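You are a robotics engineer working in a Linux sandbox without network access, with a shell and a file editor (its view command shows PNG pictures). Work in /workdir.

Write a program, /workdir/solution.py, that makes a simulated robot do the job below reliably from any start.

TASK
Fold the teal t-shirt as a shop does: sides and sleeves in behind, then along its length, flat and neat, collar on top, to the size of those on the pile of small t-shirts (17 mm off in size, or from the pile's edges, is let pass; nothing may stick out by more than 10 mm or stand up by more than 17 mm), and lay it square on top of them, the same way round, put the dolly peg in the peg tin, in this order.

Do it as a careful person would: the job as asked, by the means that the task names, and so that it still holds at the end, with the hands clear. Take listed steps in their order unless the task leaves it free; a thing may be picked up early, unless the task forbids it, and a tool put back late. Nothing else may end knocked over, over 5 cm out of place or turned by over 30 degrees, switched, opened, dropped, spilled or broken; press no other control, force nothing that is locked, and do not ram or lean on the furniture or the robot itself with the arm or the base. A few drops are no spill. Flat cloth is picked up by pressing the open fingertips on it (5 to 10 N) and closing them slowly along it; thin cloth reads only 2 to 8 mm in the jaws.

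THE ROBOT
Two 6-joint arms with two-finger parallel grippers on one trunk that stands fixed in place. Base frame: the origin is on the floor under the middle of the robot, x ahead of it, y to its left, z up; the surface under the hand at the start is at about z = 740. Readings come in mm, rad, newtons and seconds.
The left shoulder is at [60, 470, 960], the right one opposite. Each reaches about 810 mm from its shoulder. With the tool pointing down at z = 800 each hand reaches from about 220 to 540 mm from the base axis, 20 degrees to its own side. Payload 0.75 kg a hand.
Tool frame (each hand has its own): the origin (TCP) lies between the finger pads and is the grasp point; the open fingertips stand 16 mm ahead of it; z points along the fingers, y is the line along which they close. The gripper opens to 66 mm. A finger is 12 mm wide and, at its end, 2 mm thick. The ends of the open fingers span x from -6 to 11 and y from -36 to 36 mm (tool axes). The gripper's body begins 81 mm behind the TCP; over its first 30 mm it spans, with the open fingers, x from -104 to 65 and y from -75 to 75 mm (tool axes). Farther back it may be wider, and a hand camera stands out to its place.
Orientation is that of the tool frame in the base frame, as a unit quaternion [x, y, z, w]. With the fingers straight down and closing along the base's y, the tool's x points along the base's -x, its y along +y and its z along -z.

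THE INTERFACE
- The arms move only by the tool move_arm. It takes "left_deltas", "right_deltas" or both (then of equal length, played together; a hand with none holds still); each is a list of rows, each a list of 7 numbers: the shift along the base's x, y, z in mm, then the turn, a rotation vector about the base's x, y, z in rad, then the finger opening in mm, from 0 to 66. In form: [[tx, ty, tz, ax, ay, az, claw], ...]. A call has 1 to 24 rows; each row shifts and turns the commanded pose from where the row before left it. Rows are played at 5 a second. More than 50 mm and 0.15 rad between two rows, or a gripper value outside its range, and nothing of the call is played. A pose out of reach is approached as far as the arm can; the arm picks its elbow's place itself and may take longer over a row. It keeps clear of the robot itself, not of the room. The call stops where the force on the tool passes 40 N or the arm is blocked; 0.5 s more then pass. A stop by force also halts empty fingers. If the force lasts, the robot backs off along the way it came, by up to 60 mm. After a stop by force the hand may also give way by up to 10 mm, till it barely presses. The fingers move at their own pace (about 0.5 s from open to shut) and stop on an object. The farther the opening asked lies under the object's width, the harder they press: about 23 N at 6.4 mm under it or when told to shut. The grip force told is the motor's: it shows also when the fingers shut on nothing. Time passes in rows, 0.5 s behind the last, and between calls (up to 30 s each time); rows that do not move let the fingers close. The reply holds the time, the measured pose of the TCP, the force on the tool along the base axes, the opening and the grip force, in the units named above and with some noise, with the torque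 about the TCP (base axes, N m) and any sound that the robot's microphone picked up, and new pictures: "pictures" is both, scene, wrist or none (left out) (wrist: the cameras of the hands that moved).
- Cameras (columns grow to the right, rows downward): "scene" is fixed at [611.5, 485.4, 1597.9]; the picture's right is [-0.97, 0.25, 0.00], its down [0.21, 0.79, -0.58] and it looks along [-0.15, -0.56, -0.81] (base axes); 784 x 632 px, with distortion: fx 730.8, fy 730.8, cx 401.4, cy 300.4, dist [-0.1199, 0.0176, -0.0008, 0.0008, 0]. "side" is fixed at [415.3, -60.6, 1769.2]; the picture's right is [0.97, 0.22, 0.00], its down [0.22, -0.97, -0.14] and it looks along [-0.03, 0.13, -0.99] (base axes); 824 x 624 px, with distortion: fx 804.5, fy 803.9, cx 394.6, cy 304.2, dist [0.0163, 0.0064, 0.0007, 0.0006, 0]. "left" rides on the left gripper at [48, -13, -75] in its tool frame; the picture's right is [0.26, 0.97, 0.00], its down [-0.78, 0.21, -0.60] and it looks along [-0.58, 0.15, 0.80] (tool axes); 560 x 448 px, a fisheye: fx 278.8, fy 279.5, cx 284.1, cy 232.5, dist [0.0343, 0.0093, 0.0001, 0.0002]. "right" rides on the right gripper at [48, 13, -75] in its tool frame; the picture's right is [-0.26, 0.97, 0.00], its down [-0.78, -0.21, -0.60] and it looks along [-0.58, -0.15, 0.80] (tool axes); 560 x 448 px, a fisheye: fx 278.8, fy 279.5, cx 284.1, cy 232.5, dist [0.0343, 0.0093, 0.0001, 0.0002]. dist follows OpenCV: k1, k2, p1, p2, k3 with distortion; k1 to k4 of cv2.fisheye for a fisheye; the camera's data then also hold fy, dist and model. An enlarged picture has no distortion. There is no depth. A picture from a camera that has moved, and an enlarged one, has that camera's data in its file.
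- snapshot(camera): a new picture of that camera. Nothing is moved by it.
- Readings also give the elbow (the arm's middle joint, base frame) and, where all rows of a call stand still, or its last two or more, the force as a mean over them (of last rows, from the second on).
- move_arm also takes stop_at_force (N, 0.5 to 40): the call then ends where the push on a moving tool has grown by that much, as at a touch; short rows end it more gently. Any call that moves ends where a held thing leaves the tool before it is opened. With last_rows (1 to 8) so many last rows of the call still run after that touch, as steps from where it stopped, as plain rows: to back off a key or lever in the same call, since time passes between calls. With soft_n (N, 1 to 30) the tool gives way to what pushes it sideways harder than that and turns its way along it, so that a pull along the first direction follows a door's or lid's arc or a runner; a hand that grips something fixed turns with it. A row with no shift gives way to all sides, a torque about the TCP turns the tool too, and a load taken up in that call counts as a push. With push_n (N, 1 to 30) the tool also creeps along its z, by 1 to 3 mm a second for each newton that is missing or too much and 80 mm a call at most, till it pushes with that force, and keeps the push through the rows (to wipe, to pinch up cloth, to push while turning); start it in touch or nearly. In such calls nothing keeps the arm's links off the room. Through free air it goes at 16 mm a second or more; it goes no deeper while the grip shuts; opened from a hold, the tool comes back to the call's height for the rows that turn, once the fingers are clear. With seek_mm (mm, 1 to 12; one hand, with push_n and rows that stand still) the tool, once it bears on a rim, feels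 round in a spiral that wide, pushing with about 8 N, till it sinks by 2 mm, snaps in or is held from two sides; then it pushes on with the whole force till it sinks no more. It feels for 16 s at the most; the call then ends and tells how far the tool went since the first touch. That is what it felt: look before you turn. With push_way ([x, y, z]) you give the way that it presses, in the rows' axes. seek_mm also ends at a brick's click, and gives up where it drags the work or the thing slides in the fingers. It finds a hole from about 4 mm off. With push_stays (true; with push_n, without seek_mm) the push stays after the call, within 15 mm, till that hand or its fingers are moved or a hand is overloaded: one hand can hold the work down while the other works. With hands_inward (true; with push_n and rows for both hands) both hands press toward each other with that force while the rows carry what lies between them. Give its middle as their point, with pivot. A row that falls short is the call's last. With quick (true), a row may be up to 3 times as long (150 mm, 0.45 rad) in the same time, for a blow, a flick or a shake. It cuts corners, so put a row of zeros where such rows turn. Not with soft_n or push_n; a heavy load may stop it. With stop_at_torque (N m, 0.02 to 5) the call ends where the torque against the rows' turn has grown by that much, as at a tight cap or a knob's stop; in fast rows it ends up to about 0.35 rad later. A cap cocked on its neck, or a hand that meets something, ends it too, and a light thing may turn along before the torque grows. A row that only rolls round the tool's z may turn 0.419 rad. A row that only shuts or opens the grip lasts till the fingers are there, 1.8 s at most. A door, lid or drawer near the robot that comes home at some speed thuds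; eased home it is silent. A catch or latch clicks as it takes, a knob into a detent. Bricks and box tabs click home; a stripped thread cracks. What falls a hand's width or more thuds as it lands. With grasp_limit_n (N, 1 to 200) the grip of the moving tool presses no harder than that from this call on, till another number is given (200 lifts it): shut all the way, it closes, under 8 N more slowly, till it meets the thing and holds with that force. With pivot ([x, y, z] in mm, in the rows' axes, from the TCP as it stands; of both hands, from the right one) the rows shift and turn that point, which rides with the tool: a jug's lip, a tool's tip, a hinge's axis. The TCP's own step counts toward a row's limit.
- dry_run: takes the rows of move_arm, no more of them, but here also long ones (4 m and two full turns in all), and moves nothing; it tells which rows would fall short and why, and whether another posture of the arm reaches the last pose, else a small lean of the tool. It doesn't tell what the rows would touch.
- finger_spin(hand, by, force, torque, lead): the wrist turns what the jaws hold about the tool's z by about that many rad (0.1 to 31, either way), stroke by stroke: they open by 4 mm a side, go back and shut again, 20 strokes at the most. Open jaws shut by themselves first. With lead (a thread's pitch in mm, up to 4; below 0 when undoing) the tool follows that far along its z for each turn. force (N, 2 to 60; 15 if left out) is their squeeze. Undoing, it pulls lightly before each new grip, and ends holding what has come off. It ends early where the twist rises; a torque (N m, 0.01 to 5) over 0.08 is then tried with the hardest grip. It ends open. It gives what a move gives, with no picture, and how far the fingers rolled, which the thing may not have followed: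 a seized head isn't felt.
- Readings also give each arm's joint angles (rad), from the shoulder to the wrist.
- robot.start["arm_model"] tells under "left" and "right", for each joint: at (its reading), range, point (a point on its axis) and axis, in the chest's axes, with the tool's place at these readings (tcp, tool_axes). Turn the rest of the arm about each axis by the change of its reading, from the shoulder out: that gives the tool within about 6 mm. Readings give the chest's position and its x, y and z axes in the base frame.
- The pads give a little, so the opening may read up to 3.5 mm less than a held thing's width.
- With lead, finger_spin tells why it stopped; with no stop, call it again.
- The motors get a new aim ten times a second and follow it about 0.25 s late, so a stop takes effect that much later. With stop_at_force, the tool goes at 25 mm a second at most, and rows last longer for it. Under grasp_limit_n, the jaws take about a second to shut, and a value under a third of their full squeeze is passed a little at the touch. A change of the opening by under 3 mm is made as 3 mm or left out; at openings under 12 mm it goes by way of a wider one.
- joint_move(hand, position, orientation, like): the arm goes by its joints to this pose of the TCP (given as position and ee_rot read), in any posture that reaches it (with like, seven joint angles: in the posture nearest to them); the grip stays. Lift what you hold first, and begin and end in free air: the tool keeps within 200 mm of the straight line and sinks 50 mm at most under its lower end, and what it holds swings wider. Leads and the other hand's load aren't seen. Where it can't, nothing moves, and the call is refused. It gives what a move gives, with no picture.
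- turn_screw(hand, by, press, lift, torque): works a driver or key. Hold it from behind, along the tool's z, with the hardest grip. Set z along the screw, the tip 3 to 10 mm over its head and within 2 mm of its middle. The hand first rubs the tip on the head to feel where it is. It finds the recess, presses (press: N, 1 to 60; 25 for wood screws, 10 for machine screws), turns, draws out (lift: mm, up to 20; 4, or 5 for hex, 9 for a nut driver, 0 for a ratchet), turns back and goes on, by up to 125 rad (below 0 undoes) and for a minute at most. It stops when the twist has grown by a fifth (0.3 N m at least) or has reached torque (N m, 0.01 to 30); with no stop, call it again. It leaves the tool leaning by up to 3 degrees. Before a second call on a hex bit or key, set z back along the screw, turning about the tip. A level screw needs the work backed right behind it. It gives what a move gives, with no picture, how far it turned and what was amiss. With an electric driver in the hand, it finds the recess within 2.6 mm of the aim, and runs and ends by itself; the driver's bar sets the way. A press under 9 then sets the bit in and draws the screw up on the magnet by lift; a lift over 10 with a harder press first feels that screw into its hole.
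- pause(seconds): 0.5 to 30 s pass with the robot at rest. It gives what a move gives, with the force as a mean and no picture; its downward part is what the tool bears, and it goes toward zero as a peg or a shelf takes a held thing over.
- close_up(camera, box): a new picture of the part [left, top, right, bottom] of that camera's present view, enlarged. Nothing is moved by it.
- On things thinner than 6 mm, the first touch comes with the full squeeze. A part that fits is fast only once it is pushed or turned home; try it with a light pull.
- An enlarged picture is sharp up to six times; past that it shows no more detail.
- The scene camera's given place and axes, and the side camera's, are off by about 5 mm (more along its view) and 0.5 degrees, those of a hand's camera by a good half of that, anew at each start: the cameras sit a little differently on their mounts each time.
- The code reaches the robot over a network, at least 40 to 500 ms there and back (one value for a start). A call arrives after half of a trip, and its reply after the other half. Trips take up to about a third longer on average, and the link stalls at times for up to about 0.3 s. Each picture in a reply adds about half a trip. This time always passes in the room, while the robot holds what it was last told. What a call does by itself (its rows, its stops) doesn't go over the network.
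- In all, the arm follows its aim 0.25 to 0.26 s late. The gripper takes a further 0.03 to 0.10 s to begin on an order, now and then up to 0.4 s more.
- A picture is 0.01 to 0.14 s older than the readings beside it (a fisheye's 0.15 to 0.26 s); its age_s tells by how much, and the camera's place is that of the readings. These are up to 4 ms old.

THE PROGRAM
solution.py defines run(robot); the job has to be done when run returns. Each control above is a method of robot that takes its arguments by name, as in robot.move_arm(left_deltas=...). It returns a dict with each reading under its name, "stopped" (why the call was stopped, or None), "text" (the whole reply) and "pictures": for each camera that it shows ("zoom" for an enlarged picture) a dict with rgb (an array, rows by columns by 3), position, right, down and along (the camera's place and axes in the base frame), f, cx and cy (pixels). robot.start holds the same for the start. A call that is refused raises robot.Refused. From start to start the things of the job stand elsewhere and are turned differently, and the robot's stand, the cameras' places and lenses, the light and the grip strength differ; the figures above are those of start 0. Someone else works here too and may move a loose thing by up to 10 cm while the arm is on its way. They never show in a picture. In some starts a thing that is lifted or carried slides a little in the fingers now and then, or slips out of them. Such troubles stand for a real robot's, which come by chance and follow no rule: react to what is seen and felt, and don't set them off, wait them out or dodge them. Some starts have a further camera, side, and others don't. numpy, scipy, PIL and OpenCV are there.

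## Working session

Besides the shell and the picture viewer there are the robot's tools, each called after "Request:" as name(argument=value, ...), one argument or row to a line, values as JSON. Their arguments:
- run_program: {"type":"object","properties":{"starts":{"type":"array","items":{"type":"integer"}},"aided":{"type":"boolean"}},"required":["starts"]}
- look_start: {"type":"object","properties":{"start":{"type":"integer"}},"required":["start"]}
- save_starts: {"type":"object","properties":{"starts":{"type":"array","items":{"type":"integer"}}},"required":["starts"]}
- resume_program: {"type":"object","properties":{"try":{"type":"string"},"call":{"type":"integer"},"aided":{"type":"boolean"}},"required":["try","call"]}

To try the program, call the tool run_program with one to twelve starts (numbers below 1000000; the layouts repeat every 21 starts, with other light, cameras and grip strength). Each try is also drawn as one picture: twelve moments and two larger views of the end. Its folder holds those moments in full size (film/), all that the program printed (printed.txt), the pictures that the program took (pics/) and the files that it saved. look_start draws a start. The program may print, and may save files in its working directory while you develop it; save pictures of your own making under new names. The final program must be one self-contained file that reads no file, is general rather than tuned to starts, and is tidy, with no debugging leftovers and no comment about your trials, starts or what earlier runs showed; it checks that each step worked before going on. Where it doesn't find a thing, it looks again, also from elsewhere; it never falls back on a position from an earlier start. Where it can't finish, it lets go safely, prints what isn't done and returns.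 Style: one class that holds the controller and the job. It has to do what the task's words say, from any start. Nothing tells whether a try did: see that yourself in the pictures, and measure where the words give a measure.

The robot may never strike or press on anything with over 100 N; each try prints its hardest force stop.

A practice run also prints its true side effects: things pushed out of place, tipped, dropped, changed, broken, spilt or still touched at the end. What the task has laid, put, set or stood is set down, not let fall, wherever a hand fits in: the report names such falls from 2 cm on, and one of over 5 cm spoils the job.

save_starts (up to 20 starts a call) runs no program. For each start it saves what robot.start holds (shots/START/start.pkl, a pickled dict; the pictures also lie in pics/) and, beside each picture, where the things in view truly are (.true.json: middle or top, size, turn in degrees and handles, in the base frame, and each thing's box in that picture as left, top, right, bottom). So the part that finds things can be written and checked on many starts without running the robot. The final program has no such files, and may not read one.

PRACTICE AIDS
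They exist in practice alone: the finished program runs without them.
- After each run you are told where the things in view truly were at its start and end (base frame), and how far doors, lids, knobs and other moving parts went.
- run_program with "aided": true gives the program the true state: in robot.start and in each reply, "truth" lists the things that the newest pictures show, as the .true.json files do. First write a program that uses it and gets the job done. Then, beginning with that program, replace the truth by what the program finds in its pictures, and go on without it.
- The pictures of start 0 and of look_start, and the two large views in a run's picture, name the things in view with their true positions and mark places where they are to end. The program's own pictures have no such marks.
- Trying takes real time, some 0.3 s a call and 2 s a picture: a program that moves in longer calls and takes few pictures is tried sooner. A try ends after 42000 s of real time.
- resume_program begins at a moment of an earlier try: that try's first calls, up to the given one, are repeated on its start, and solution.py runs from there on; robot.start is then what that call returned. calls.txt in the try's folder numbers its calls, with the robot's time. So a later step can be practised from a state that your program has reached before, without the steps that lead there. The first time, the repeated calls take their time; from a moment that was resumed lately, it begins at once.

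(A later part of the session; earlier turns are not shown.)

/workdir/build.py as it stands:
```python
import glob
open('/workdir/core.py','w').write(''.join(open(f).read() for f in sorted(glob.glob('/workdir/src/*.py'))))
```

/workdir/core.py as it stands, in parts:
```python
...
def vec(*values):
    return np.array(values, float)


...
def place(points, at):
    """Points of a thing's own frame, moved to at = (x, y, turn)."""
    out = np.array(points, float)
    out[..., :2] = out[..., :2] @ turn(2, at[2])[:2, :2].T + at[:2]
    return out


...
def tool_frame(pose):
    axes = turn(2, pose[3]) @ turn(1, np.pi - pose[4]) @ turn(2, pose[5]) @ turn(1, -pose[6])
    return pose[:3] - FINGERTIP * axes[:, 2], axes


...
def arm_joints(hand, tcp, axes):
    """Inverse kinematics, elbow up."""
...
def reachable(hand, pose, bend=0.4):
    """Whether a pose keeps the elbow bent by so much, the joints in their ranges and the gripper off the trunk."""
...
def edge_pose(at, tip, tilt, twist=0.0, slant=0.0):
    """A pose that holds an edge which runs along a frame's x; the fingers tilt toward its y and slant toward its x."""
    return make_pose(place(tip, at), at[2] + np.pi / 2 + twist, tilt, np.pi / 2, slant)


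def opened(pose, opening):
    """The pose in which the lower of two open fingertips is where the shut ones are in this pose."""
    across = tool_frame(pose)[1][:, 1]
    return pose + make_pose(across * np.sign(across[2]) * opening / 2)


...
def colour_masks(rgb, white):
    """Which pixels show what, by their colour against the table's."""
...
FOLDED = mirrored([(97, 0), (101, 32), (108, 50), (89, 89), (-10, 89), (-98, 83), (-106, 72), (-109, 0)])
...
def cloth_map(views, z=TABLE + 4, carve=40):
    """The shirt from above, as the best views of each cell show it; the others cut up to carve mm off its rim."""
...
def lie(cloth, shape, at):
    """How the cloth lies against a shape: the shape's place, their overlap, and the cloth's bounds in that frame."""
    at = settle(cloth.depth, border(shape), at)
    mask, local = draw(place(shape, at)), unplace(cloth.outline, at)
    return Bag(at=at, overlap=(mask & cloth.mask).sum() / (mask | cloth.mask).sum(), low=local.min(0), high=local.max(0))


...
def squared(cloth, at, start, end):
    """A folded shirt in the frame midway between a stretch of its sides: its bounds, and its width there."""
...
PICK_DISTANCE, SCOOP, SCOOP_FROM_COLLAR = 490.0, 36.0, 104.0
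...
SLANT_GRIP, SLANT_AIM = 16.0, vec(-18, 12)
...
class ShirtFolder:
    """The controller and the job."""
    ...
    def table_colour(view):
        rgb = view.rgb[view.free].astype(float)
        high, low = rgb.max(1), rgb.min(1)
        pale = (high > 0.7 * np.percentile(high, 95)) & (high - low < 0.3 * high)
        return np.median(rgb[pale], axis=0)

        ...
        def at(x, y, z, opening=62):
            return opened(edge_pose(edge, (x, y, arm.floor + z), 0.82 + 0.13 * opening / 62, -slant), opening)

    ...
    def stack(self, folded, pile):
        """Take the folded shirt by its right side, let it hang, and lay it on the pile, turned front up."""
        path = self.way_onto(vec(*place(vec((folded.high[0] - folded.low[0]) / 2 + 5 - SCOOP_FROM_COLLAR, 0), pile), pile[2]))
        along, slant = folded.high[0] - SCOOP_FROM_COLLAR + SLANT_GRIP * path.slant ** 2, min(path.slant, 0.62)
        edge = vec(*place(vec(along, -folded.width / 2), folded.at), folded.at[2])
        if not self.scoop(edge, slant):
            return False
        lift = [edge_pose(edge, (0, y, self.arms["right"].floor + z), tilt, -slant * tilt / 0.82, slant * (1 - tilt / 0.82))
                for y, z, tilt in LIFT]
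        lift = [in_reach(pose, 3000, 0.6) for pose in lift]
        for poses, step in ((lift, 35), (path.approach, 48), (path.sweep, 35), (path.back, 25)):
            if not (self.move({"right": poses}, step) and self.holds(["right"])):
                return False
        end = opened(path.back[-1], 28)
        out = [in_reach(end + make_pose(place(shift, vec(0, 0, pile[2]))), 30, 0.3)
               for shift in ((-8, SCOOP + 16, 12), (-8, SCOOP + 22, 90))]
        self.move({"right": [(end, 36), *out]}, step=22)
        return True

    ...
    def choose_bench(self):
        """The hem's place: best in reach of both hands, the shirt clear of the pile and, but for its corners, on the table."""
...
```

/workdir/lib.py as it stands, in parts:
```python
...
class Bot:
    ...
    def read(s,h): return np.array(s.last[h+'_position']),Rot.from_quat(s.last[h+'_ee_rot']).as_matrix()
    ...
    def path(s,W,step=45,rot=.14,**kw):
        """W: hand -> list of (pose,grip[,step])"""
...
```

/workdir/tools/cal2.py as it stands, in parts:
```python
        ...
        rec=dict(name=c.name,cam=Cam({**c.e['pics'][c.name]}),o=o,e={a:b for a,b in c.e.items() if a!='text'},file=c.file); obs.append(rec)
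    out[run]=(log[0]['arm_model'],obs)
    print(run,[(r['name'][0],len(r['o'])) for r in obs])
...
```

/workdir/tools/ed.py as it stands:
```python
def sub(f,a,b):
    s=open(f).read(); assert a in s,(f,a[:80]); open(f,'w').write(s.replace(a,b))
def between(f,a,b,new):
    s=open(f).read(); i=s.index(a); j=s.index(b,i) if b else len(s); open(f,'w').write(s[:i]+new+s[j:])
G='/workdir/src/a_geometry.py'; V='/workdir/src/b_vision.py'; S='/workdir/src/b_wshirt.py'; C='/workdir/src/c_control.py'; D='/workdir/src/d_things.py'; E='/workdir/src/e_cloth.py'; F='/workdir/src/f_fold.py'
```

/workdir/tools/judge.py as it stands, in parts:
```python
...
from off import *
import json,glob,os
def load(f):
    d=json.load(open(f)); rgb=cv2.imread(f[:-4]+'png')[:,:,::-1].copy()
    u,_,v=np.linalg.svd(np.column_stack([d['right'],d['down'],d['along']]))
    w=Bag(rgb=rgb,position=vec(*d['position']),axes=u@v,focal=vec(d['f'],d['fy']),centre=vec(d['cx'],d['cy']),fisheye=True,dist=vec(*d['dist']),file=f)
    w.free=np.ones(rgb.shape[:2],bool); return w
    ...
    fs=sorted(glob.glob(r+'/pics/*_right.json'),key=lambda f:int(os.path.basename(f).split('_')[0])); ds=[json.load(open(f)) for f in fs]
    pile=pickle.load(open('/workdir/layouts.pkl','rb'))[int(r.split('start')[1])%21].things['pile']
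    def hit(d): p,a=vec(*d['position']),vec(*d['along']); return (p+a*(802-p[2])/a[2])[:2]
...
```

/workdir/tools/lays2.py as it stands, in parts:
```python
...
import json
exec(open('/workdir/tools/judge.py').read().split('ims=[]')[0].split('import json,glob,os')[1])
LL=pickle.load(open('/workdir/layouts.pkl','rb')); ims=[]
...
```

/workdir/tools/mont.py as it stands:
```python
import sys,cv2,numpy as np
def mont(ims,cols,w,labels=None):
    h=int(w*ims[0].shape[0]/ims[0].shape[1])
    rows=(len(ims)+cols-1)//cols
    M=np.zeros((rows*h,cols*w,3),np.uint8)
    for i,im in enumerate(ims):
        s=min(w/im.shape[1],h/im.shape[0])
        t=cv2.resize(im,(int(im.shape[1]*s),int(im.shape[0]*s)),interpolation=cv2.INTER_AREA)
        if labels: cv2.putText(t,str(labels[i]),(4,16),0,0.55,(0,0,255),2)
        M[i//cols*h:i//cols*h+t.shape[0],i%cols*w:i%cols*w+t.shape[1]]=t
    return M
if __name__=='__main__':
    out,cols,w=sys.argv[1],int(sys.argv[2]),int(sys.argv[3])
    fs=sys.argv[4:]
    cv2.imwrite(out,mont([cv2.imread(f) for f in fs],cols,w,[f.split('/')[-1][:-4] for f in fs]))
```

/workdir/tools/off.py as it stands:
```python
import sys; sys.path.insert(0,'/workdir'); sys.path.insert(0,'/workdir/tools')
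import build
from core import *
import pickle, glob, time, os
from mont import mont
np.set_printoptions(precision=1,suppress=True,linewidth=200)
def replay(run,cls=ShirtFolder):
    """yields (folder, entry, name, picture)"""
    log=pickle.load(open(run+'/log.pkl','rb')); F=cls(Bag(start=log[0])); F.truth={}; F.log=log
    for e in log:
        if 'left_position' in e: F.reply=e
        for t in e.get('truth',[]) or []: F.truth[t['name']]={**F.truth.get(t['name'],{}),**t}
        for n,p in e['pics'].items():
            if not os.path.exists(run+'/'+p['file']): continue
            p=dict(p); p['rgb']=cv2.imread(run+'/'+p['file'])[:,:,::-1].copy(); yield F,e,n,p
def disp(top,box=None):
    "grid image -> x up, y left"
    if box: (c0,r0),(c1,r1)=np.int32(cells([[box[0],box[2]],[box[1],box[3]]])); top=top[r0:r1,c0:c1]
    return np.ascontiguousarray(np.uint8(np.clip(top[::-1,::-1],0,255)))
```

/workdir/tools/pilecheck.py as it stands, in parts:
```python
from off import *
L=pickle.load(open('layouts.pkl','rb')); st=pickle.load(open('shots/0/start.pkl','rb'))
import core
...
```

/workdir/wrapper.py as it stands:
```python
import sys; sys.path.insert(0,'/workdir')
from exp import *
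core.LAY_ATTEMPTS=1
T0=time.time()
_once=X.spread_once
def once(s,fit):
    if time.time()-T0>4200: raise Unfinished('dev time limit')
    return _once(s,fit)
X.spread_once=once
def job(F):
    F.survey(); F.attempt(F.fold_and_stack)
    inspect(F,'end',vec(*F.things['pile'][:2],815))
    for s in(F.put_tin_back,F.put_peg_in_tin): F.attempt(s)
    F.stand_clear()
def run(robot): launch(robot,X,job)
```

View /workdir/a.png

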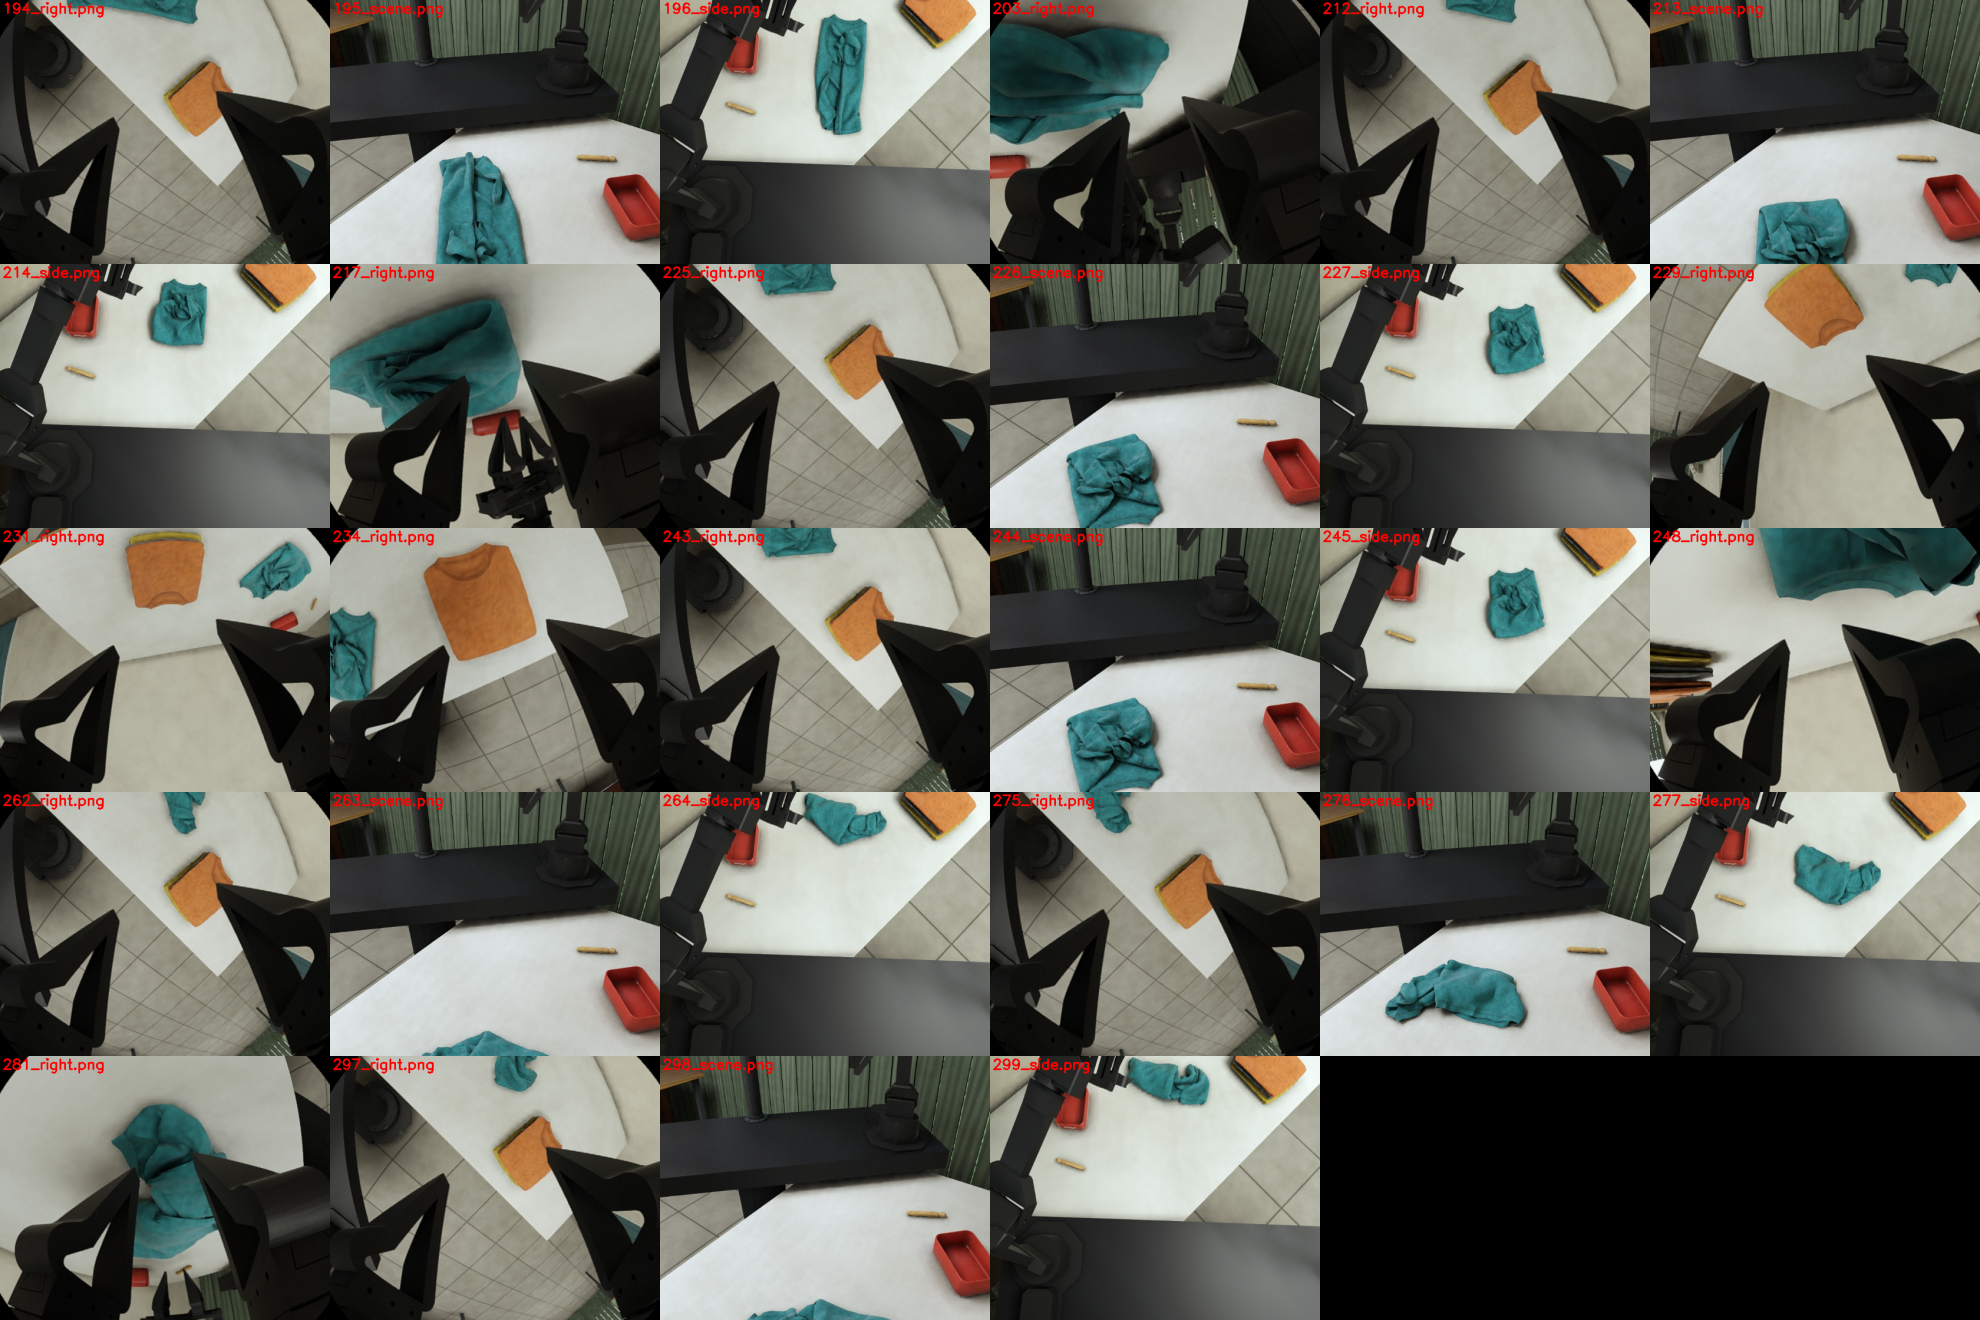

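```bash
cd /workdir; export PYTHONPATH=$PYTHONPATH:/workdir:/workdir/tools; cat > tools/scoopcheck.py <<'E'
from off import *
import json
exec(open('/workdir/tools/judge.py').read().split('ims=[]')[0].split('import json,glob,os')[1])
np.set_printoptions(precision=2)
L=pickle.load(open('layouts.pkl','rb')); st=pickle.load(open('shots/0/start.pkl','rb'))
print([np.round(j['range'],2).tolist() for j in st['arm_model']['right']['joints']] if 'joints' in st['arm_model']['right'] else st['arm_model']['right'])
def loadany(f):
    d=json.load(open(f)); w=load(f); w.fisheye=d.get('model')=='fisheye'; return w
F=ShirtFolder(Bag(start=st)); F.room=L[13].room; F.things=dict(L[13].things); F.choose_bench(); print(F.bench)
for r,n in (('061_start664',227),('061_start664',470),('061_start643',204),('061_start685',233),('061_start706',233)):
    f=f'runs/{r}/pics/{n:03d}_side.json'
    if not os.path.exists(f): continue
    v=loadany(f); v.masks=colour_masks(v.rgb,ShirtFolder.table_colour(v)); c=cloth_map([v],754)
    fit=lie(c,FOLDED,vec(*c.centre,.25)); fo=squared(c,fit.at,-85,65)
    along=fo.high[0]-SCOOP_FROM_COLLAR+SLANT_GRIP*.49; edge=vec(*place(vec(along,-fo.width/2),fo.at),fo.at[2])
    print(r,n,fo.at,fo.width)
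    for x,y,z in ((-92,-15,126),(-92,-15,25),(-92,6,1),(0,28,2)):
        p=opened(edge_pose(edge,(x,y,744+z),.95,-.62),62); print('   ',p[:5],arm_joints('right',*tool_frame(p)),reachable('right',p))
E
python tools/scoopcheck.py
```

```text
{'at': [0.88209, 0.17488, 0.0, 1.3275, 0.00087, 1.65283, 0.88157], 'range': [[-3.05433, 3.05433], [-1.81514, 1.22173], [0.0, 0.0], [0.03491, 3.10669], [-3.05433, 3.05433], [-1.8326, 2.19911], [-3.05433, 3.05433]], 'point': [[60.0, -470.0, -48.0], [60.0, -470.0, 0.0], [60.0, -470.0, 0.0], [130.4, -384.4, 285.1], [257.2, -230.4, 298.8], [320.6, -153.4, 305.6], [319.7, -154.4, 200.9]], 'axis': [[0.0, 0.0, 1.0], [-0.7721, 0.6355, 0.0], [0.0, 0.0, 0.0], [-0.7721, 0.6355, 0.0], [0.634, 0.7703, 0.0685], [-0.7721, 0.6355, 0.0008], [-0.0092, -0.0099, -0.9999]], 'slides': [False, False, False, False, False, False, False], 'tcp': [318.9, -155.3, 105.9], 'tool_axes': [[-1.0, 0.0003, 0.0084], [0.0002, 1.0, -0.0099], [-0.0084, -0.0099, -0.9999]]}
[308.  80.   0.]
061_start664 227 [495.68  57.89   0.07] 181.14812576026767
    [445.35 -36.69 895.22   1.02   0.95] [ 0.77 -0.96  1.64  1.8   0.21 -0.38] False
    [445.35 -36.69 794.22   1.02   0.95] [ 0.77 -0.72  1.65  2.53  0.36 -1.14] False
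    [443.9  -15.74 770.22   1.02   0.95] [ 0.81 -0.63  1.58  2.63  0.36 -1.22] False
    [534.18  12.53 771.22   1.02   0.95] [ 0.72 -0.44  1.13  1.79  0.25 -0.4 ] False
061_start664 470 [490.55  70.07   0.17] 204.11716819244336
    [457.35 -39.48 895.22   1.12   0.95] [ 0.7  -0.93  1.58  1.56  0.34 -0.24] True
    [457.35 -39.48 794.22   1.12   0.95] [ 0.7  -0.69  1.6   2.17  0.41 -0.89] True
    [453.81 -18.78 770.22   1.12   0.95] [ 0.75 -0.61  1.53  2.27  0.4  -0.97] True
    [540.78  18.42 771.22   1.12   0.95] [ 0.69 -0.39  1.04  1.51  0.35 -0.2 ] True
061_start643 204 [495.63  71.13   0.24] 199.68595616697883
    [458.98 -40.73 895.22   1.19   0.95] [ 0.67 -0.91  1.56  1.48  0.41 -0.22] True
    [458.98 -40.73 794.22   1.19   0.95] [ 0.67 -0.68  1.57  2.    0.45 -0.79] True
    [454.06 -20.31 770.22   1.19   0.95] [ 0.72 -0.6   1.51  2.1   0.44 -0.87] True
    [538.35  22.62 771.22   1.19   0.95] [ 0.67 -0.37  1.    1.42  0.42 -0.16] True
061_start706 233 [492.    69.63   0.24] 183.17022224617924
    [453.68 -34.22 895.22   1.19   0.95] [ 0.69 -0.91  1.56  1.49  0.4  -0.21] True
    [453.68 -34.22 794.22   1.19   0.95] [ 0.69 -0.68  1.57  2.03  0.44 -0.8 ] True
    [448.74 -13.82 770.22   1.19   0.95] [ 0.74 -0.6   1.51  2.13  0.43 -0.88] True
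    [532.97  29.24 771.22   1.19   0.95] [ 0.69 -0.37  1.    1.43  0.4  -0.15] True
```

```bash
cd /workdir; export PYTHONPATH=$PYTHONPATH:/workdir:/workdir/tools; python - <<'E'
from ed import *
sub(F,'''        along, slant = folded.high[0] - SCOOP_FROM_COLLAR + SLANT_GRIP * path.slant ** 2, min(path.slant, 0.62)
''','''        along = folded.high[0] - SCOOP_FROM_COLLAR + SLANT_GRIP * path.slant ** 2
        # More slant than this would bring the fingers in line with the forearm, where the wrist locks.
        slant = min(path.slant, 0.62, folded.at[2] + 0.43)
''')
E
sed -i 's/,\.95,-\.62),62)/,.95,-min(.62,fo.at[2]+.43)),62)/' tools/scoopcheck.py; python tools/scoopcheck.py | sed -n 3,12p
python build.py; cp wrapper.py solution.py; timeout 500 python tools/dry.py 13 0 2>&1 | tail; cp core.py solution.py; awk 'length>130' solution.py; grep -nE "open\(|pickle|imwrite|truth|^import|^from|print\(" solution.py; cp -r src src_old62
```

```text
061_start664 227 [495.68  57.89   0.07] 181.14812576026767
    [443.42 -35.66 895.22   1.14   0.95] [ 0.72 -0.94  1.61  1.6   0.33 -0.28] True
    [443.42 -35.66 794.22   1.14   0.95] [ 0.72 -0.71  1.63  2.2   0.42 -0.93] True
    [441.98 -14.71 770.22   1.14   0.95] [ 0.76 -0.62  1.55  2.29  0.41 -0.99] True
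    [532.25  13.56 771.22   1.14   0.95] [ 0.68 -0.42  1.09  1.57  0.37 -0.28] True
061_start664 470 [490.55  70.07   0.17] 204.11716819244336
    [457.01 -39.32 895.22   1.14   0.95] [ 0.7  -0.92  1.58  1.54  0.36 -0.23] True
    [457.01 -39.32 794.22   1.14   0.95] [ 0.7  -0.69  1.59  2.12  0.42 -0.86] True
    [453.47 -18.62 770.22   1.14   0.95] [ 0.74 -0.61  1.53  2.22  0.41 -0.94] True
    [540.44  18.57 771.22   1.14   0.95] [ 0.68 -0.39  1.03  1.48  0.37 -0.19] True
13 30s drag@59 lay@82 lay@113 side@142 side@158 hem@194 slide@209 stack slant 0.7 [-0.5 -0.7 -0.6 -0.9 -1.2 -1.2 -1.2] -1.25@247 end 415
0 23s lay@51 lay@83 side@104 side@120 hem@154 slide@169 stack slant 0.0 [-0.2 -0.2 -0.4 -0.9 -1.2 -1.2 -1.2] -1.25@208 end 362
7:import re
8:from contextlib import suppress
9:from itertools import islice, permutations, product
10:from types import SimpleNamespace as Bag
12:import cv2
13:import numpy as np
14:from scipy import ndimage
15:from scipy.optimize import least_squares
16:from scipy.spatial.transform import Rotation
1652:            print(f"Not done ({step.__name__.replace('_', ' ')}): {trouble}")
```

Request:
run_program(
  starts=[707,708,709,710,711,712,713,714,715,716,717,718],
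)

```text
start 707: the program ran to its end; ended at 677 s after 269 calls; force stops 0; side effects: none; picture: runs/062_start707/film.png
truly, at the start (base frame, mm): teal t-shirt middle [496.0, -243.0, 766.0], its own corners (two of the hem, then the upper outer ends) [[512.0, -253.0, 741.0], [491.0, -190.0, 741.0], [477.0, -150.0, 745.0], [545.0, -329.0, 741.0]], the middle of its top edge [519.0, -131.0, 741.0], 24% lying open; dolly peg middle [291.0, -88.0, 747.0], turned 136.0 degrees; peg tin top [467.0, 6.0, 744.0], turned -85.0 degrees; peg tin middle [467.0, 6.0, 765.0], turned -85.0 degrees; folded orange t-shirt middle [434.0, -634.0, 792.0], turned -84.0 degrees; folded grey t-shirt middle [447.0, -630.0, 771.0], turned -83.0 degrees
truly, at the end (base frame, mm): teal t-shirt middle [430.0, -636.0, 813.0], its own corners (two of the hem, then the upper outer ends) [[522.0, -600.0, 809.0], [520.0, -661.0, 807.0], [466.0, -596.0, 804.0], [464.0, -577.0, 814.0]], the middle of its top edge [539.0, -613.0, 806.0], 27% lying open; dolly peg middle [466.0, 0.0, 751.0], turned -94.0 degrees; peg tin top [466.0, 2.0, 744.0], turned -95.0 degrees; folded orange t-shirt middle [436.0, -629.0, 792.0], turned -86.0 degrees; folded grey t-shirt middle [448.0, -627.0, 771.0], turned -84.0 degrees; folded yellow t-shirt middle [441.0, -626.0, 750.0], turned -85.0 degrees

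start 708: the program ran to its end; ended at 558 s after 247 calls; force stops 0; side effects: none; picture: runs/062_start708/film.png
truly, at the start (base frame, mm): teal t-shirt middle [408.0, -176.0, 766.0], its own corners (two of the hem, then the upper outer ends) [[425.0, -183.0, 741.0], [396.0, -124.0, 741.0], [376.0, -86.0, 745.0], [469.0, -254.0, 741.0]], the middle of its top edge [416.0, -61.0, 741.0], 24% lying open; dolly peg middle [274.0, 101.0, 747.0], turned 9.0 degrees; peg tin top [558.0, 151.0, 744.0], turned -59.0 degrees; peg tin middle [558.0, 151.0, 765.0], turned -59.0 degrees
truly, at the end (base frame, mm): teal t-shirt middle [450.0, -592.0, 816.0], its own corners (two of the hem, then the upper outer ends) [[499.0, -551.0, 804.0], [494.0, -608.0, 812.0], [477.0, -543.0, 803.0], [463.0, -547.0, 826.0]], the middle of its top edge [558.0, -557.0, 804.0], 27% lying open; dolly peg middle [560.0, 155.0, 751.0], turned 123.0 degrees; peg tin top [558.0, 153.0, 744.0], turned -58.0 degrees; folded orange t-shirt middle [459.0, -583.0, 792.0], turned -75.0 degrees; folded grey t-shirt middle [470.0, -581.0, 771.0], turned -73.0 degrees; folded yellow t-shirt middle [463.0, -580.0, 750.0], turned -74.0 degrees

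start 709: the program ran to its end; ended at 731 s after 259 calls; force stops 0; side effects: none; picture: runs/062_start709/film.png
truly, at the start (base frame, mm): teal t-shirt middle [486.0, -258.0, 766.0], its own corners (two of the hem, then the upper outer ends) [[501.0, -269.0, 741.0], [487.0, -204.0, 741.0], [477.0, -163.0, 745.0], [525.0, -348.0, 741.0]], the middle of its top edge [522.0, -148.0, 741.0], 24% lying open; dolly peg middle [326.0, -75.0, 747.0], turned 19.0 degrees; peg tin top [547.0, 19.0, 744.0], turned -79.0 degrees; peg tin middle [547.0, 19.0, 765.0], turned -79.0 degrees
truly, at the end (base frame, mm): teal t-shirt middle [425.0, -757.0, 814.0], its own corners (two of the hem, then the upper outer ends) [[515.0, -728.0, 804.0], [463.0, -734.0, 806.0], [398.0, -703.0, 804.0], [438.0, -771.0, 816.0]], the middle of its top edge [534.0, -725.0, 804.0], 26% lying open; dolly peg middle [551.0, 15.0, 751.0], turned 85.0 degrees; peg tin top [545.0, 21.0, 744.0], turned -80.0 degrees; folded orange t-shirt middle [433.0, -750.0, 792.0], turned -72.0 degrees

start 710: the program ran to its end; ended at 556 s after 249 calls; force stops 0; side effects: none; picture: runs/062_start710/film.png
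truly, at the start (base frame, mm): teal t-shirt middle [543.0, -212.0, 766.0], its own corners (two of the hem, then the upper outer ends) [[561.0, -217.0, 741.0], [521.0, -164.0, 741.0], [495.0, -130.0, 745.0], [617.0, -278.0, 741.0]], the middle of its top edge [529.0, -98.0, 741.0], 24% lying open; dolly peg middle [365.0, 105.0, 747.0], turned -67.0 degrees; peg tin top [549.0, 50.0, 744.0], turned -90.0 degrees; peg tin middle [549.0, 50.0, 765.0], turned -90.0 degrees
truly, at the end (base frame, mm): teal t-shirt middle [598.0, -604.0, 815.0], its own corners (two of the hem, then the upper outer ends) [[632.0, -573.0, 808.0], [599.0, -625.0, 819.0], [620.0, -530.0, 803.0], [622.0, -638.0, 826.0]], the middle of its top edge [701.0, -552.0, 805.0], 27% lying open; dolly peg middle [547.0, 42.0, 751.0], turned -91.0 degrees; peg tin top [542.0, 47.0, 744.0], turned -91.0 degrees

start 711: the program ran to its end; ended at 595 s after 254 calls; force stops 0; side effects: none; picture: runs/062_start711/film.png
truly, at the start (base frame, mm): teal t-shirt middle [455.0, -187.0, 766.0], its own corners (two of the hem, then the upper outer ends) [[472.0, -194.0, 741.0], [440.0, -135.0, 741.0], [420.0, -98.0, 745.0], [518.0, -263.0, 741.0]], the middle of its top edge [459.0, -72.0, 741.0], 24% lying open; dolly peg middle [294.0, 42.0, 747.0], turned 158.0 degrees; peg tin top [430.0, 151.0, 744.0], turned -86.0 degrees; peg tin middle [430.0, 151.0, 765.0], turned -86.0 degrees
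truly, at the end (base frame, mm): teal t-shirt middle [352.0, -634.0, 813.0], its own corners (two of the hem, then the upper outer ends) [[394.0, -545.0, 805.0], [413.0, -616.0, 808.0], [392.0, -558.0, 805.0], [348.0, -597.0, 817.0]], the middle of its top edge [464.0, -605.0, 804.0], 28% lying open; dolly peg middle [425.0, 154.0, 751.0], turned 95.0 degrees; peg tin top [427.0, 152.0, 744.0], turned -86.0 degrees; folded orange t-shirt middle [358.0, -630.0, 792.0], turned -71.0 degrees; folded grey t-shirt middle [368.0, -630.0, 771.0], turned -70.0 degrees; folded yellow t-shirt middle [361.0, -625.0, 750.0], turned -72.0 degrees

start 712: the program ran to its end; ended at 655 s after 251 calls; force stops 0; side effects: none; picture: runs/062_start712/film.png
truly, at the start (base frame, mm): teal t-shirt middle [435.0, -159.0, 766.0], its own corners (two of the hem, then the upper outer ends) [[449.0, -172.0, 741.0], [440.0, -106.0, 741.0], [433.0, -64.0, 745.0], [468.0, -252.0, 741.0]], the middle of its top edge [479.0, -52.0, 741.0], 24% lying open; dolly peg middle [321.0, 69.0, 747.0], turned 31.0 degrees; peg tin top [503.0, 176.0, 744.0], turned -86.0 degrees; peg tin middle [503.0, 176.0, 765.0], turned -86.0 degrees
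truly, at the end (base frame, mm): teal t-shirt middle [536.0, -503.0, 815.0], its own corners (two of the hem, then the upper outer ends) [[584.0, -477.0, 807.0], [611.0, -527.0, 808.0], [570.0, -454.0, 803.0], [531.0, -483.0, 820.0]], the middle of its top edge [647.0, -486.0, 804.0], 26% lying open; dolly peg middle [501.0, 175.0, 751.0], turned 94.0 degrees; peg tin top [502.0, 175.0, 744.0], turned -86.0 degrees; folded orange t-shirt middle [545.0, -500.0, 792.0], turned -81.0 degrees; folded grey t-shirt middle [556.0, -495.0, 771.0], turned -80.0 degrees; folded yellow t-shirt middle [550.0, -491.0, 750.0], turned -82.0 degrees

start 713: the program ran to its end; ended at 608 s after 240 calls; force stops 0; side effects: none; picture: runs/062_start713/film.png
truly, at the start (base frame, mm): teal t-shirt middle [416.0, -269.0, 766.0], its own corners (two of the hem, then the upper outer ends) [[435.0, -269.0, 741.0], [384.0, -226.0, 741.0], [352.0, -199.0, 745.0], [502.0, -318.0, 741.0]], the middle of its top edge [379.0, -160.0, 741.0], 24% lying open; dolly peg middle [409.0, 22.0, 747.0], turned -20.0 degrees; peg tin top [588.0, -133.0, 744.0], turned -74.0 degrees; peg tin middle [588.0, -133.0, 765.0], turned -74.0 degrees
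truly, at the end (base frame, mm): teal t-shirt middle [341.0, -713.0, 813.0], its own corners (two of the hem, then the upper outer ends) [[409.0, -702.0, 813.0], [412.0, -739.0, 809.0], [391.0, -662.0, 803.0], [367.0, -726.0, 819.0]], the middle of its top edge [456.0, -688.0, 807.0], 28% lying open; dolly peg middle [584.0, -126.0, 751.0], turned -92.0 degrees; peg tin top [584.0, -123.0, 744.0], turned -78.0 degrees; folded orange t-shirt middle [346.0, -707.0, 792.0], turned -82.0 degrees; folded grey t-shirt middle [359.0, -702.0, 771.0], turned -81.0 degrees; folded yellow t-shirt middle [352.0, -698.0, 750.0], turned -83.0 degrees

start 714: the program ran to its end; ended at 1574 s after 560 calls; force stops 0; side effects: none; picture: runs/062_start714/film.png
truly, at the start (base frame, mm): teal t-shirt middle [537.0, -149.0, 766.0], its own corners (two of the hem, then the upper outer ends) [[555.0, -156.0, 741.0], [524.0, -97.0, 741.0], [503.0, -60.0, 745.0], [600.0, -225.0, 741.0]], the middle of its top edge [542.0, -34.0, 741.0], 24% lying open; dolly peg middle [365.0, -16.0, 747.0], turned -144.0 degrees; peg tin top [659.0, 114.0, 744.0], turned -96.0 degrees; folded orange t-shirt middle [521.0, -539.0, 792.0], turned -58.0 degrees; folded grey t-shirt middle [529.0, -539.0, 771.0], turned -57.0 degrees; folded yellow t-shirt middle [522.0, -538.0, 750.0], turned -60.0 degrees; peg tin middle [659.0, 114.0, 765.0], turned -96.0 degrees
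truly, at the end (base frame, mm): teal t-shirt middle [504.0, -537.0, 814.0], its own corners (two of the hem, then the upper outer ends) [[558.0, -490.0, 811.0], [597.0, -542.0, 811.0], [524.0, -468.0, 803.0], [468.0, -499.0, 824.0]], the middle of its top edge [617.0, -480.0, 804.0], 29% lying open; dolly peg middle [646.0, 121.0, 751.0], turned -93.0 degrees; peg tin top [642.0, 123.0, 744.0], turned -95.0 degrees; folded orange t-shirt middle [520.0, -535.0, 792.0], turned -60.0 degrees; folded grey t-shirt middle [529.0, -537.0, 771.0], turned -59.0 degrees; folded yellow t-shirt middle [522.0, -538.0, 750.0], turned -60.0 degrees

start 715: the program ran to its end; ended at 1375 s after 567 calls; force stops 0; side effects: none; picture: runs/062_start715/film.png
truly, at the start (base frame, mm): teal t-shirt middle [397.0, -360.0, 766.0], its own corners (two of the hem, then the upper outer ends) [[414.0, -366.0, 741.0], [379.0, -309.0, 741.0], [357.0, -274.0, 745.0], [464.0, -432.0, 741.0]], the middle of its top edge [394.0, -245.0, 741.0], 24% lying open; dolly peg middle [321.0, -199.0, 747.0], turned -173.0 degrees; peg tin top [542.0, -46.0, 744.0], turned -109.0 degrees; peg tin middle [542.0, -46.0, 765.0], turned -109.0 degrees; folded orange t-shirt middle [374.0, -682.0, 792.0], turned -95.0 degrees; folded grey t-shirt middle [385.0, -688.0, 771.0], turned -94.0 degrees; folded yellow t-shirt middle [379.0, -684.0, 750.0], turned -96.0 degrees
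truly, at the end (base frame, mm): teal t-shirt middle [376.0, -681.0, 815.0], its own corners (two of the hem, then the upper outer ends) [[461.0, -677.0, 810.0], [451.0, -689.0, 804.0], [429.0, -635.0, 803.0], [359.0, -731.0, 825.0]], the middle of its top edge [487.0, -685.0, 804.0], 25% lying open; dolly peg middle [542.0, -44.0, 751.0], turned -92.0 degrees; peg tin top [539.0, -45.0, 744.0], turned -109.0 degrees; folded orange t-shirt middle [377.0, -677.0, 792.0], turned -98.0 degrees; folded grey t-shirt middle [385.0, -686.0, 771.0], turned -96.0 degrees; folded yellow t-shirt middle [379.0, -684.0, 750.0], turned -96.0 degrees

start 716: the program ran to its end; ended at 603 s after 247 calls; force stops 0; side effects: none; picture: runs/062_start716/film.png
truly, at the start (base frame, mm): teal t-shirt middle [391.0, -325.0, 766.0], its own corners (two of the hem, then the upper outer ends) [[408.0, -332.0, 741.0], [376.0, -274.0, 741.0], [355.0, -238.0, 745.0], [455.0, -401.0, 741.0]], the middle of its top edge [393.0, -211.0, 741.0], 24% lying open; dolly peg middle [284.0, 20.0, 747.0], turned 141.0 degrees; peg tin top [471.0, -41.0, 744.0], turned -91.0 degrees; peg tin middle [471.0, -41.0, 765.0], turned -91.0 degrees
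truly, at the end (base frame, mm): teal t-shirt middle [377.0, -709.0, 814.0], its own corners (two of the hem, then the upper outer ends) [[467.0, -729.0, 812.0], [441.0, -773.0, 805.0], [445.0, -676.0, 806.0], [389.0, -695.0, 815.0]], the middle of its top edge [475.0, -768.0, 805.0], 27% lying open; dolly peg middle [473.0, -46.0, 751.0], turned -110.0 degrees; peg tin top [473.0, -44.0, 744.0], turned -91.0 degrees; folded orange t-shirt middle [381.0, -718.0, 792.0], turned -117.0 degrees; folded grey t-shirt middle [387.0, -720.0, 771.0], turned -116.0 degrees; folded yellow t-shirt middle [384.0, -712.0, 750.0], turned -118.0 degrees

start 717: the program ran to its end; ended at 708 s after 268 calls; force stops 0; side effects: none; picture: runs/062_start717/film.png
truly, at the start (base frame, mm): teal t-shirt middle [487.0, -306.0, 766.0], its own corners (two of the hem, then the upper outer ends) [[503.0, -316.0, 741.0], [483.0, -252.0, 741.0], [469.0, -212.0, 745.0], [536.0, -392.0, 741.0]], the middle of its top edge [512.0, -193.0, 741.0], 24% lying open; dolly peg middle [481.0, -50.0, 747.0], turned -76.0 degrees; peg tin top [475.0, 106.0, 744.0], turned 43.0 degrees; peg tin middle [475.0, 106.0, 765.0], turned 43.0 degrees
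truly, at the end (base frame, mm): teal t-shirt middle [540.0, -650.0, 815.0], its own corners (two of the hem, then the upper outer ends) [[598.0, -578.0, 804.0], [612.0, -624.0, 809.0], [554.0, -589.0, 803.0], [558.0, -604.0, 818.0]], the middle of its top edge [634.0, -593.0, 804.0], 26% lying open; dolly peg middle [477.0, 112.0, 751.0], turned 31.0 degrees; peg tin top [473.0, 109.0, 744.0], turned 31.0 degrees; folded orange t-shirt middle [543.0, -644.0, 792.0], turned -61.0 degrees

start 718: the program ran to its end; ended at 524 s after 235 calls; force stops 2, the hardest at 40 N; side effects: none; picture: runs/062_start718/film.png
truly, at the start (base frame, mm): teal t-shirt middle [440.0, -165.0, 766.0], its own corners (two of the hem, then the upper outer ends) [[458.0, -172.0, 741.0], [425.0, -114.0, 741.0], [403.0, -78.0, 745.0], [504.0, -240.0, 741.0]], the middle of its top edge [442.0, -51.0, 741.0], 24% lying open; dolly peg middle [240.0, 81.0, 747.0], turned -20.0 degrees; peg tin top [403.0, 161.0, 744.0], turned -61.0 degrees; peg tin middle [403.0, 161.0, 765.0], turned -61.0 degrees
truly, at the end (base frame, mm): teal t-shirt middle [457.0, -583.0, 815.0], its own corners (two of the hem, then the upper outer ends) [[504.0, -509.0, 807.0], [526.0, -555.0, 813.0], [467.0, -515.0, 803.0], [502.0, -620.0, 825.0]], the middle of its top edge [562.0, -544.0, 804.0], 26% lying open; dolly peg middle [411.0, 163.0, 751.0], turned -59.0 degrees; peg tin top [409.0, 163.0, 744.0], turned -60.0 degrees; folded orange t-shirt middle [462.0, -579.0, 792.0], turned -68.0 degrees; folded grey t-shirt middle [472.0, -580.0, 771.0], turned -67.0 degrees; folded yellow t-shirt middle [465.0, -576.0, 750.0], turned -69.0 degrees
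```

```bash
cd /workdir; export PYTHONPATH=$PYTHONPATH:/workdir:/workdir/tools; grep -H . runs/062*/printed.txt; rm -f a.png; python tools/lays.py a.png runs/062_*
```

```text
707 pile [ 421. -651.] 5 n=3 | 0.95 size [226. 187.] over [-3.  1.  3. -0.] neck 11 | 0.94 size [226. 190.] over [-5.  4.  5. -1.] neck 7
708 pile [ 458. -591.] 17 n=5 | 0.88 size [207. 181.] over [-10.   7. -11.  -8.] neck -8 | 0.95 size [216. 186.] over [-7.  6. -3. -5.] neck -5
709 pile [ 413. -751.] 22 n=8 | 0.82 size [221. 193.] over [-1.  6. 14. 15.] neck -29 | 0.89 size [227. 192.] over [-2.  5.  4.  0.] neck -9
710 pile [ 602. -587.] 26 n=5 | 0.89 size [219. 177.] over [ -6.   0.  -1. -11.] neck -7 | 0.92 size [226. 174.] over [ -2.  -1.   2. -13.] neck -5
711 pile [ 346. -638.] 24 n=5 | 0.91 size [223. 190.] over [-10.  -9.   7.  13.] neck -7 | 0.93 size [225. 191.] over [-4.  2.  2.  5.] neck -18
712 pile [ 538. -499.] 9 n=4 | 0.92 size [212. 190.] over [ -4.   6. -11.  -1.] neck -14 | 0.94 size [225. 194.] over [-2.  8.  1. -1.] neck -10
713 pile [ 349. -675.] 10 n=4 | 0.92 size [221. 181.] over [ 2.  4. -7. -9.] neck 5 | 0.94 size [225. 182.] over [ 2.  5. -2. -9.] neck -6
714 pile [ 487. -544.] 35 n=13 | 0.84 size [224. 190.] over [-2. -4. -0. 11.] neck -16 | 0.89 size [227. 200.] over [ 0.  1. -1. 15.] neck -22
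714 pile [ 486. -540.] 33 n=6 | 0.92 size [232. 184.] over [-3. -0. 11.  5.] neck -14 | 0.91 size [240. 184.] over [ 7. -2.  4.  1.] neck -5
715 pile [ 387. -682.] -6 n=8 | 0.91 size [225. 180.] over [-12.  -2.  11.  -5.] neck 6 | 0.92 size [236. 180.] over [ 0. -6. 10.  1.] neck 12
715 pile [ 389. -676.] -9 n=6 | 0.88 size [212. 186.] over [-17.   3.   4.  -3.] neck -1 | 0.91 size [226. 181.] over [-7.  5.  4. -7.] neck -4
716 pile [ 370. -725.] -25 n=4 | 0.90 size [218. 178.] over [-0. -3. -7. -0.] neck -9 | 0.93 size [221. 178.] over [-4. -3. -1. -3.] neck -11
717 pile [ 529. -636.] 33 n=5 | 0.91 size [208. 183.] over [-9.  6. -7. -4.] neck -12 | 0.94 size [219. 183.] over [-7.  5.  0. -7.] neck -8
718 pile [ 470. -560.] 25 n=4 | 0.87 size [208. 181.] over [ -7.   3. -11.  -4.] neck -9 | 0.95 size [218. 181.] over [-7.  0. -1. -4.] neck -9
```

View /workdir/a.png

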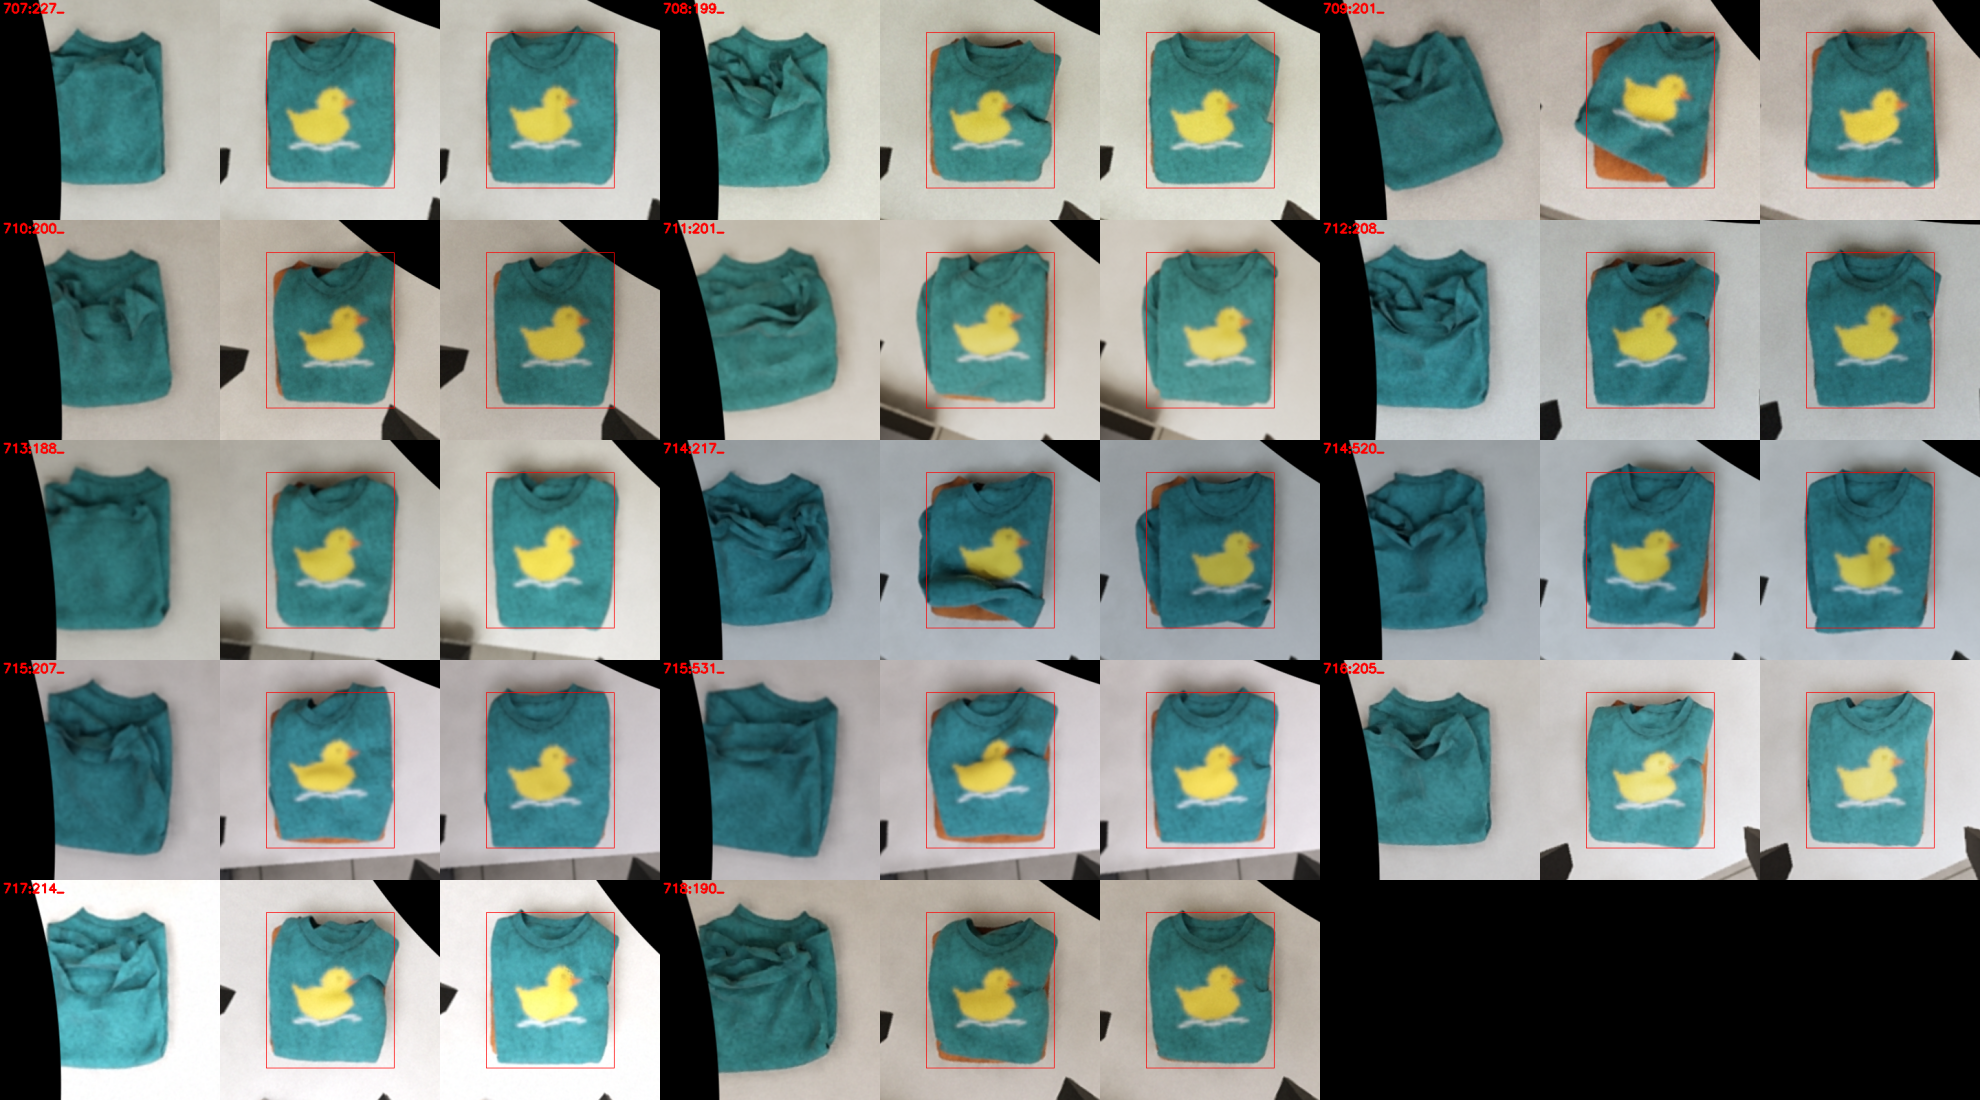

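```bash
cd /workdir; export PYTHONPATH=$PYTHONPATH:/workdir:/workdir/tools; ls runs/062_start718/film; grep -v "move_arm$\|snapshot$" runs/062_start718/calls.txt | head; for f in runs/047*/out.txt runs/048*/out.txt runs/055*/out.txt; do if grep -q "TIDY True" $f; then echo -n "$(echo $f | cut -d/ -f2): "; grep "REPORT on" $f | tail -1 | sed 's/.* z /z /; s/ slab.*//'; fi; done | tr '\n' ';'
```

```text
00_0s.png
01_24s.png
02_71s.png
03_100s.png
04_124s.png
05_155s.png
06_203s.png
07_227s.png
08_283s.png
09_342s.png
10_433s.png
11_524s.png
49 105.3 s joint_move
047_start176: z 12.0 36.0;047_start177: z 12.0 33.0;047_start180: z 13.0 35.0;047_start182: z 11.0 28.0;047_start185: z 13.0 35.0;047_start186: z 12.0 32.0;047_start190: z 12.0 29.0;047_start191: z 12.0 30.0;047_start193: z 13.0 35.0;048_start192: z 13.0 36.0;048_start197: z 13.0 38.0;048_start206: z 13.0 38.0;048_start227: z 13.0 36.0;048_start286: z 14.0 42.0;055_start187: z 13.0 37.0;055_start188: z 14.0 39.0;055_start198: z 13.0 37.0;055_start216: z 12.0 31.0;055_start370: z 13.0 39.0;055_start412: z 13.0 41.0;055_start454: z 13.0 35.0;055_start475: z 13.0 39.0;
```

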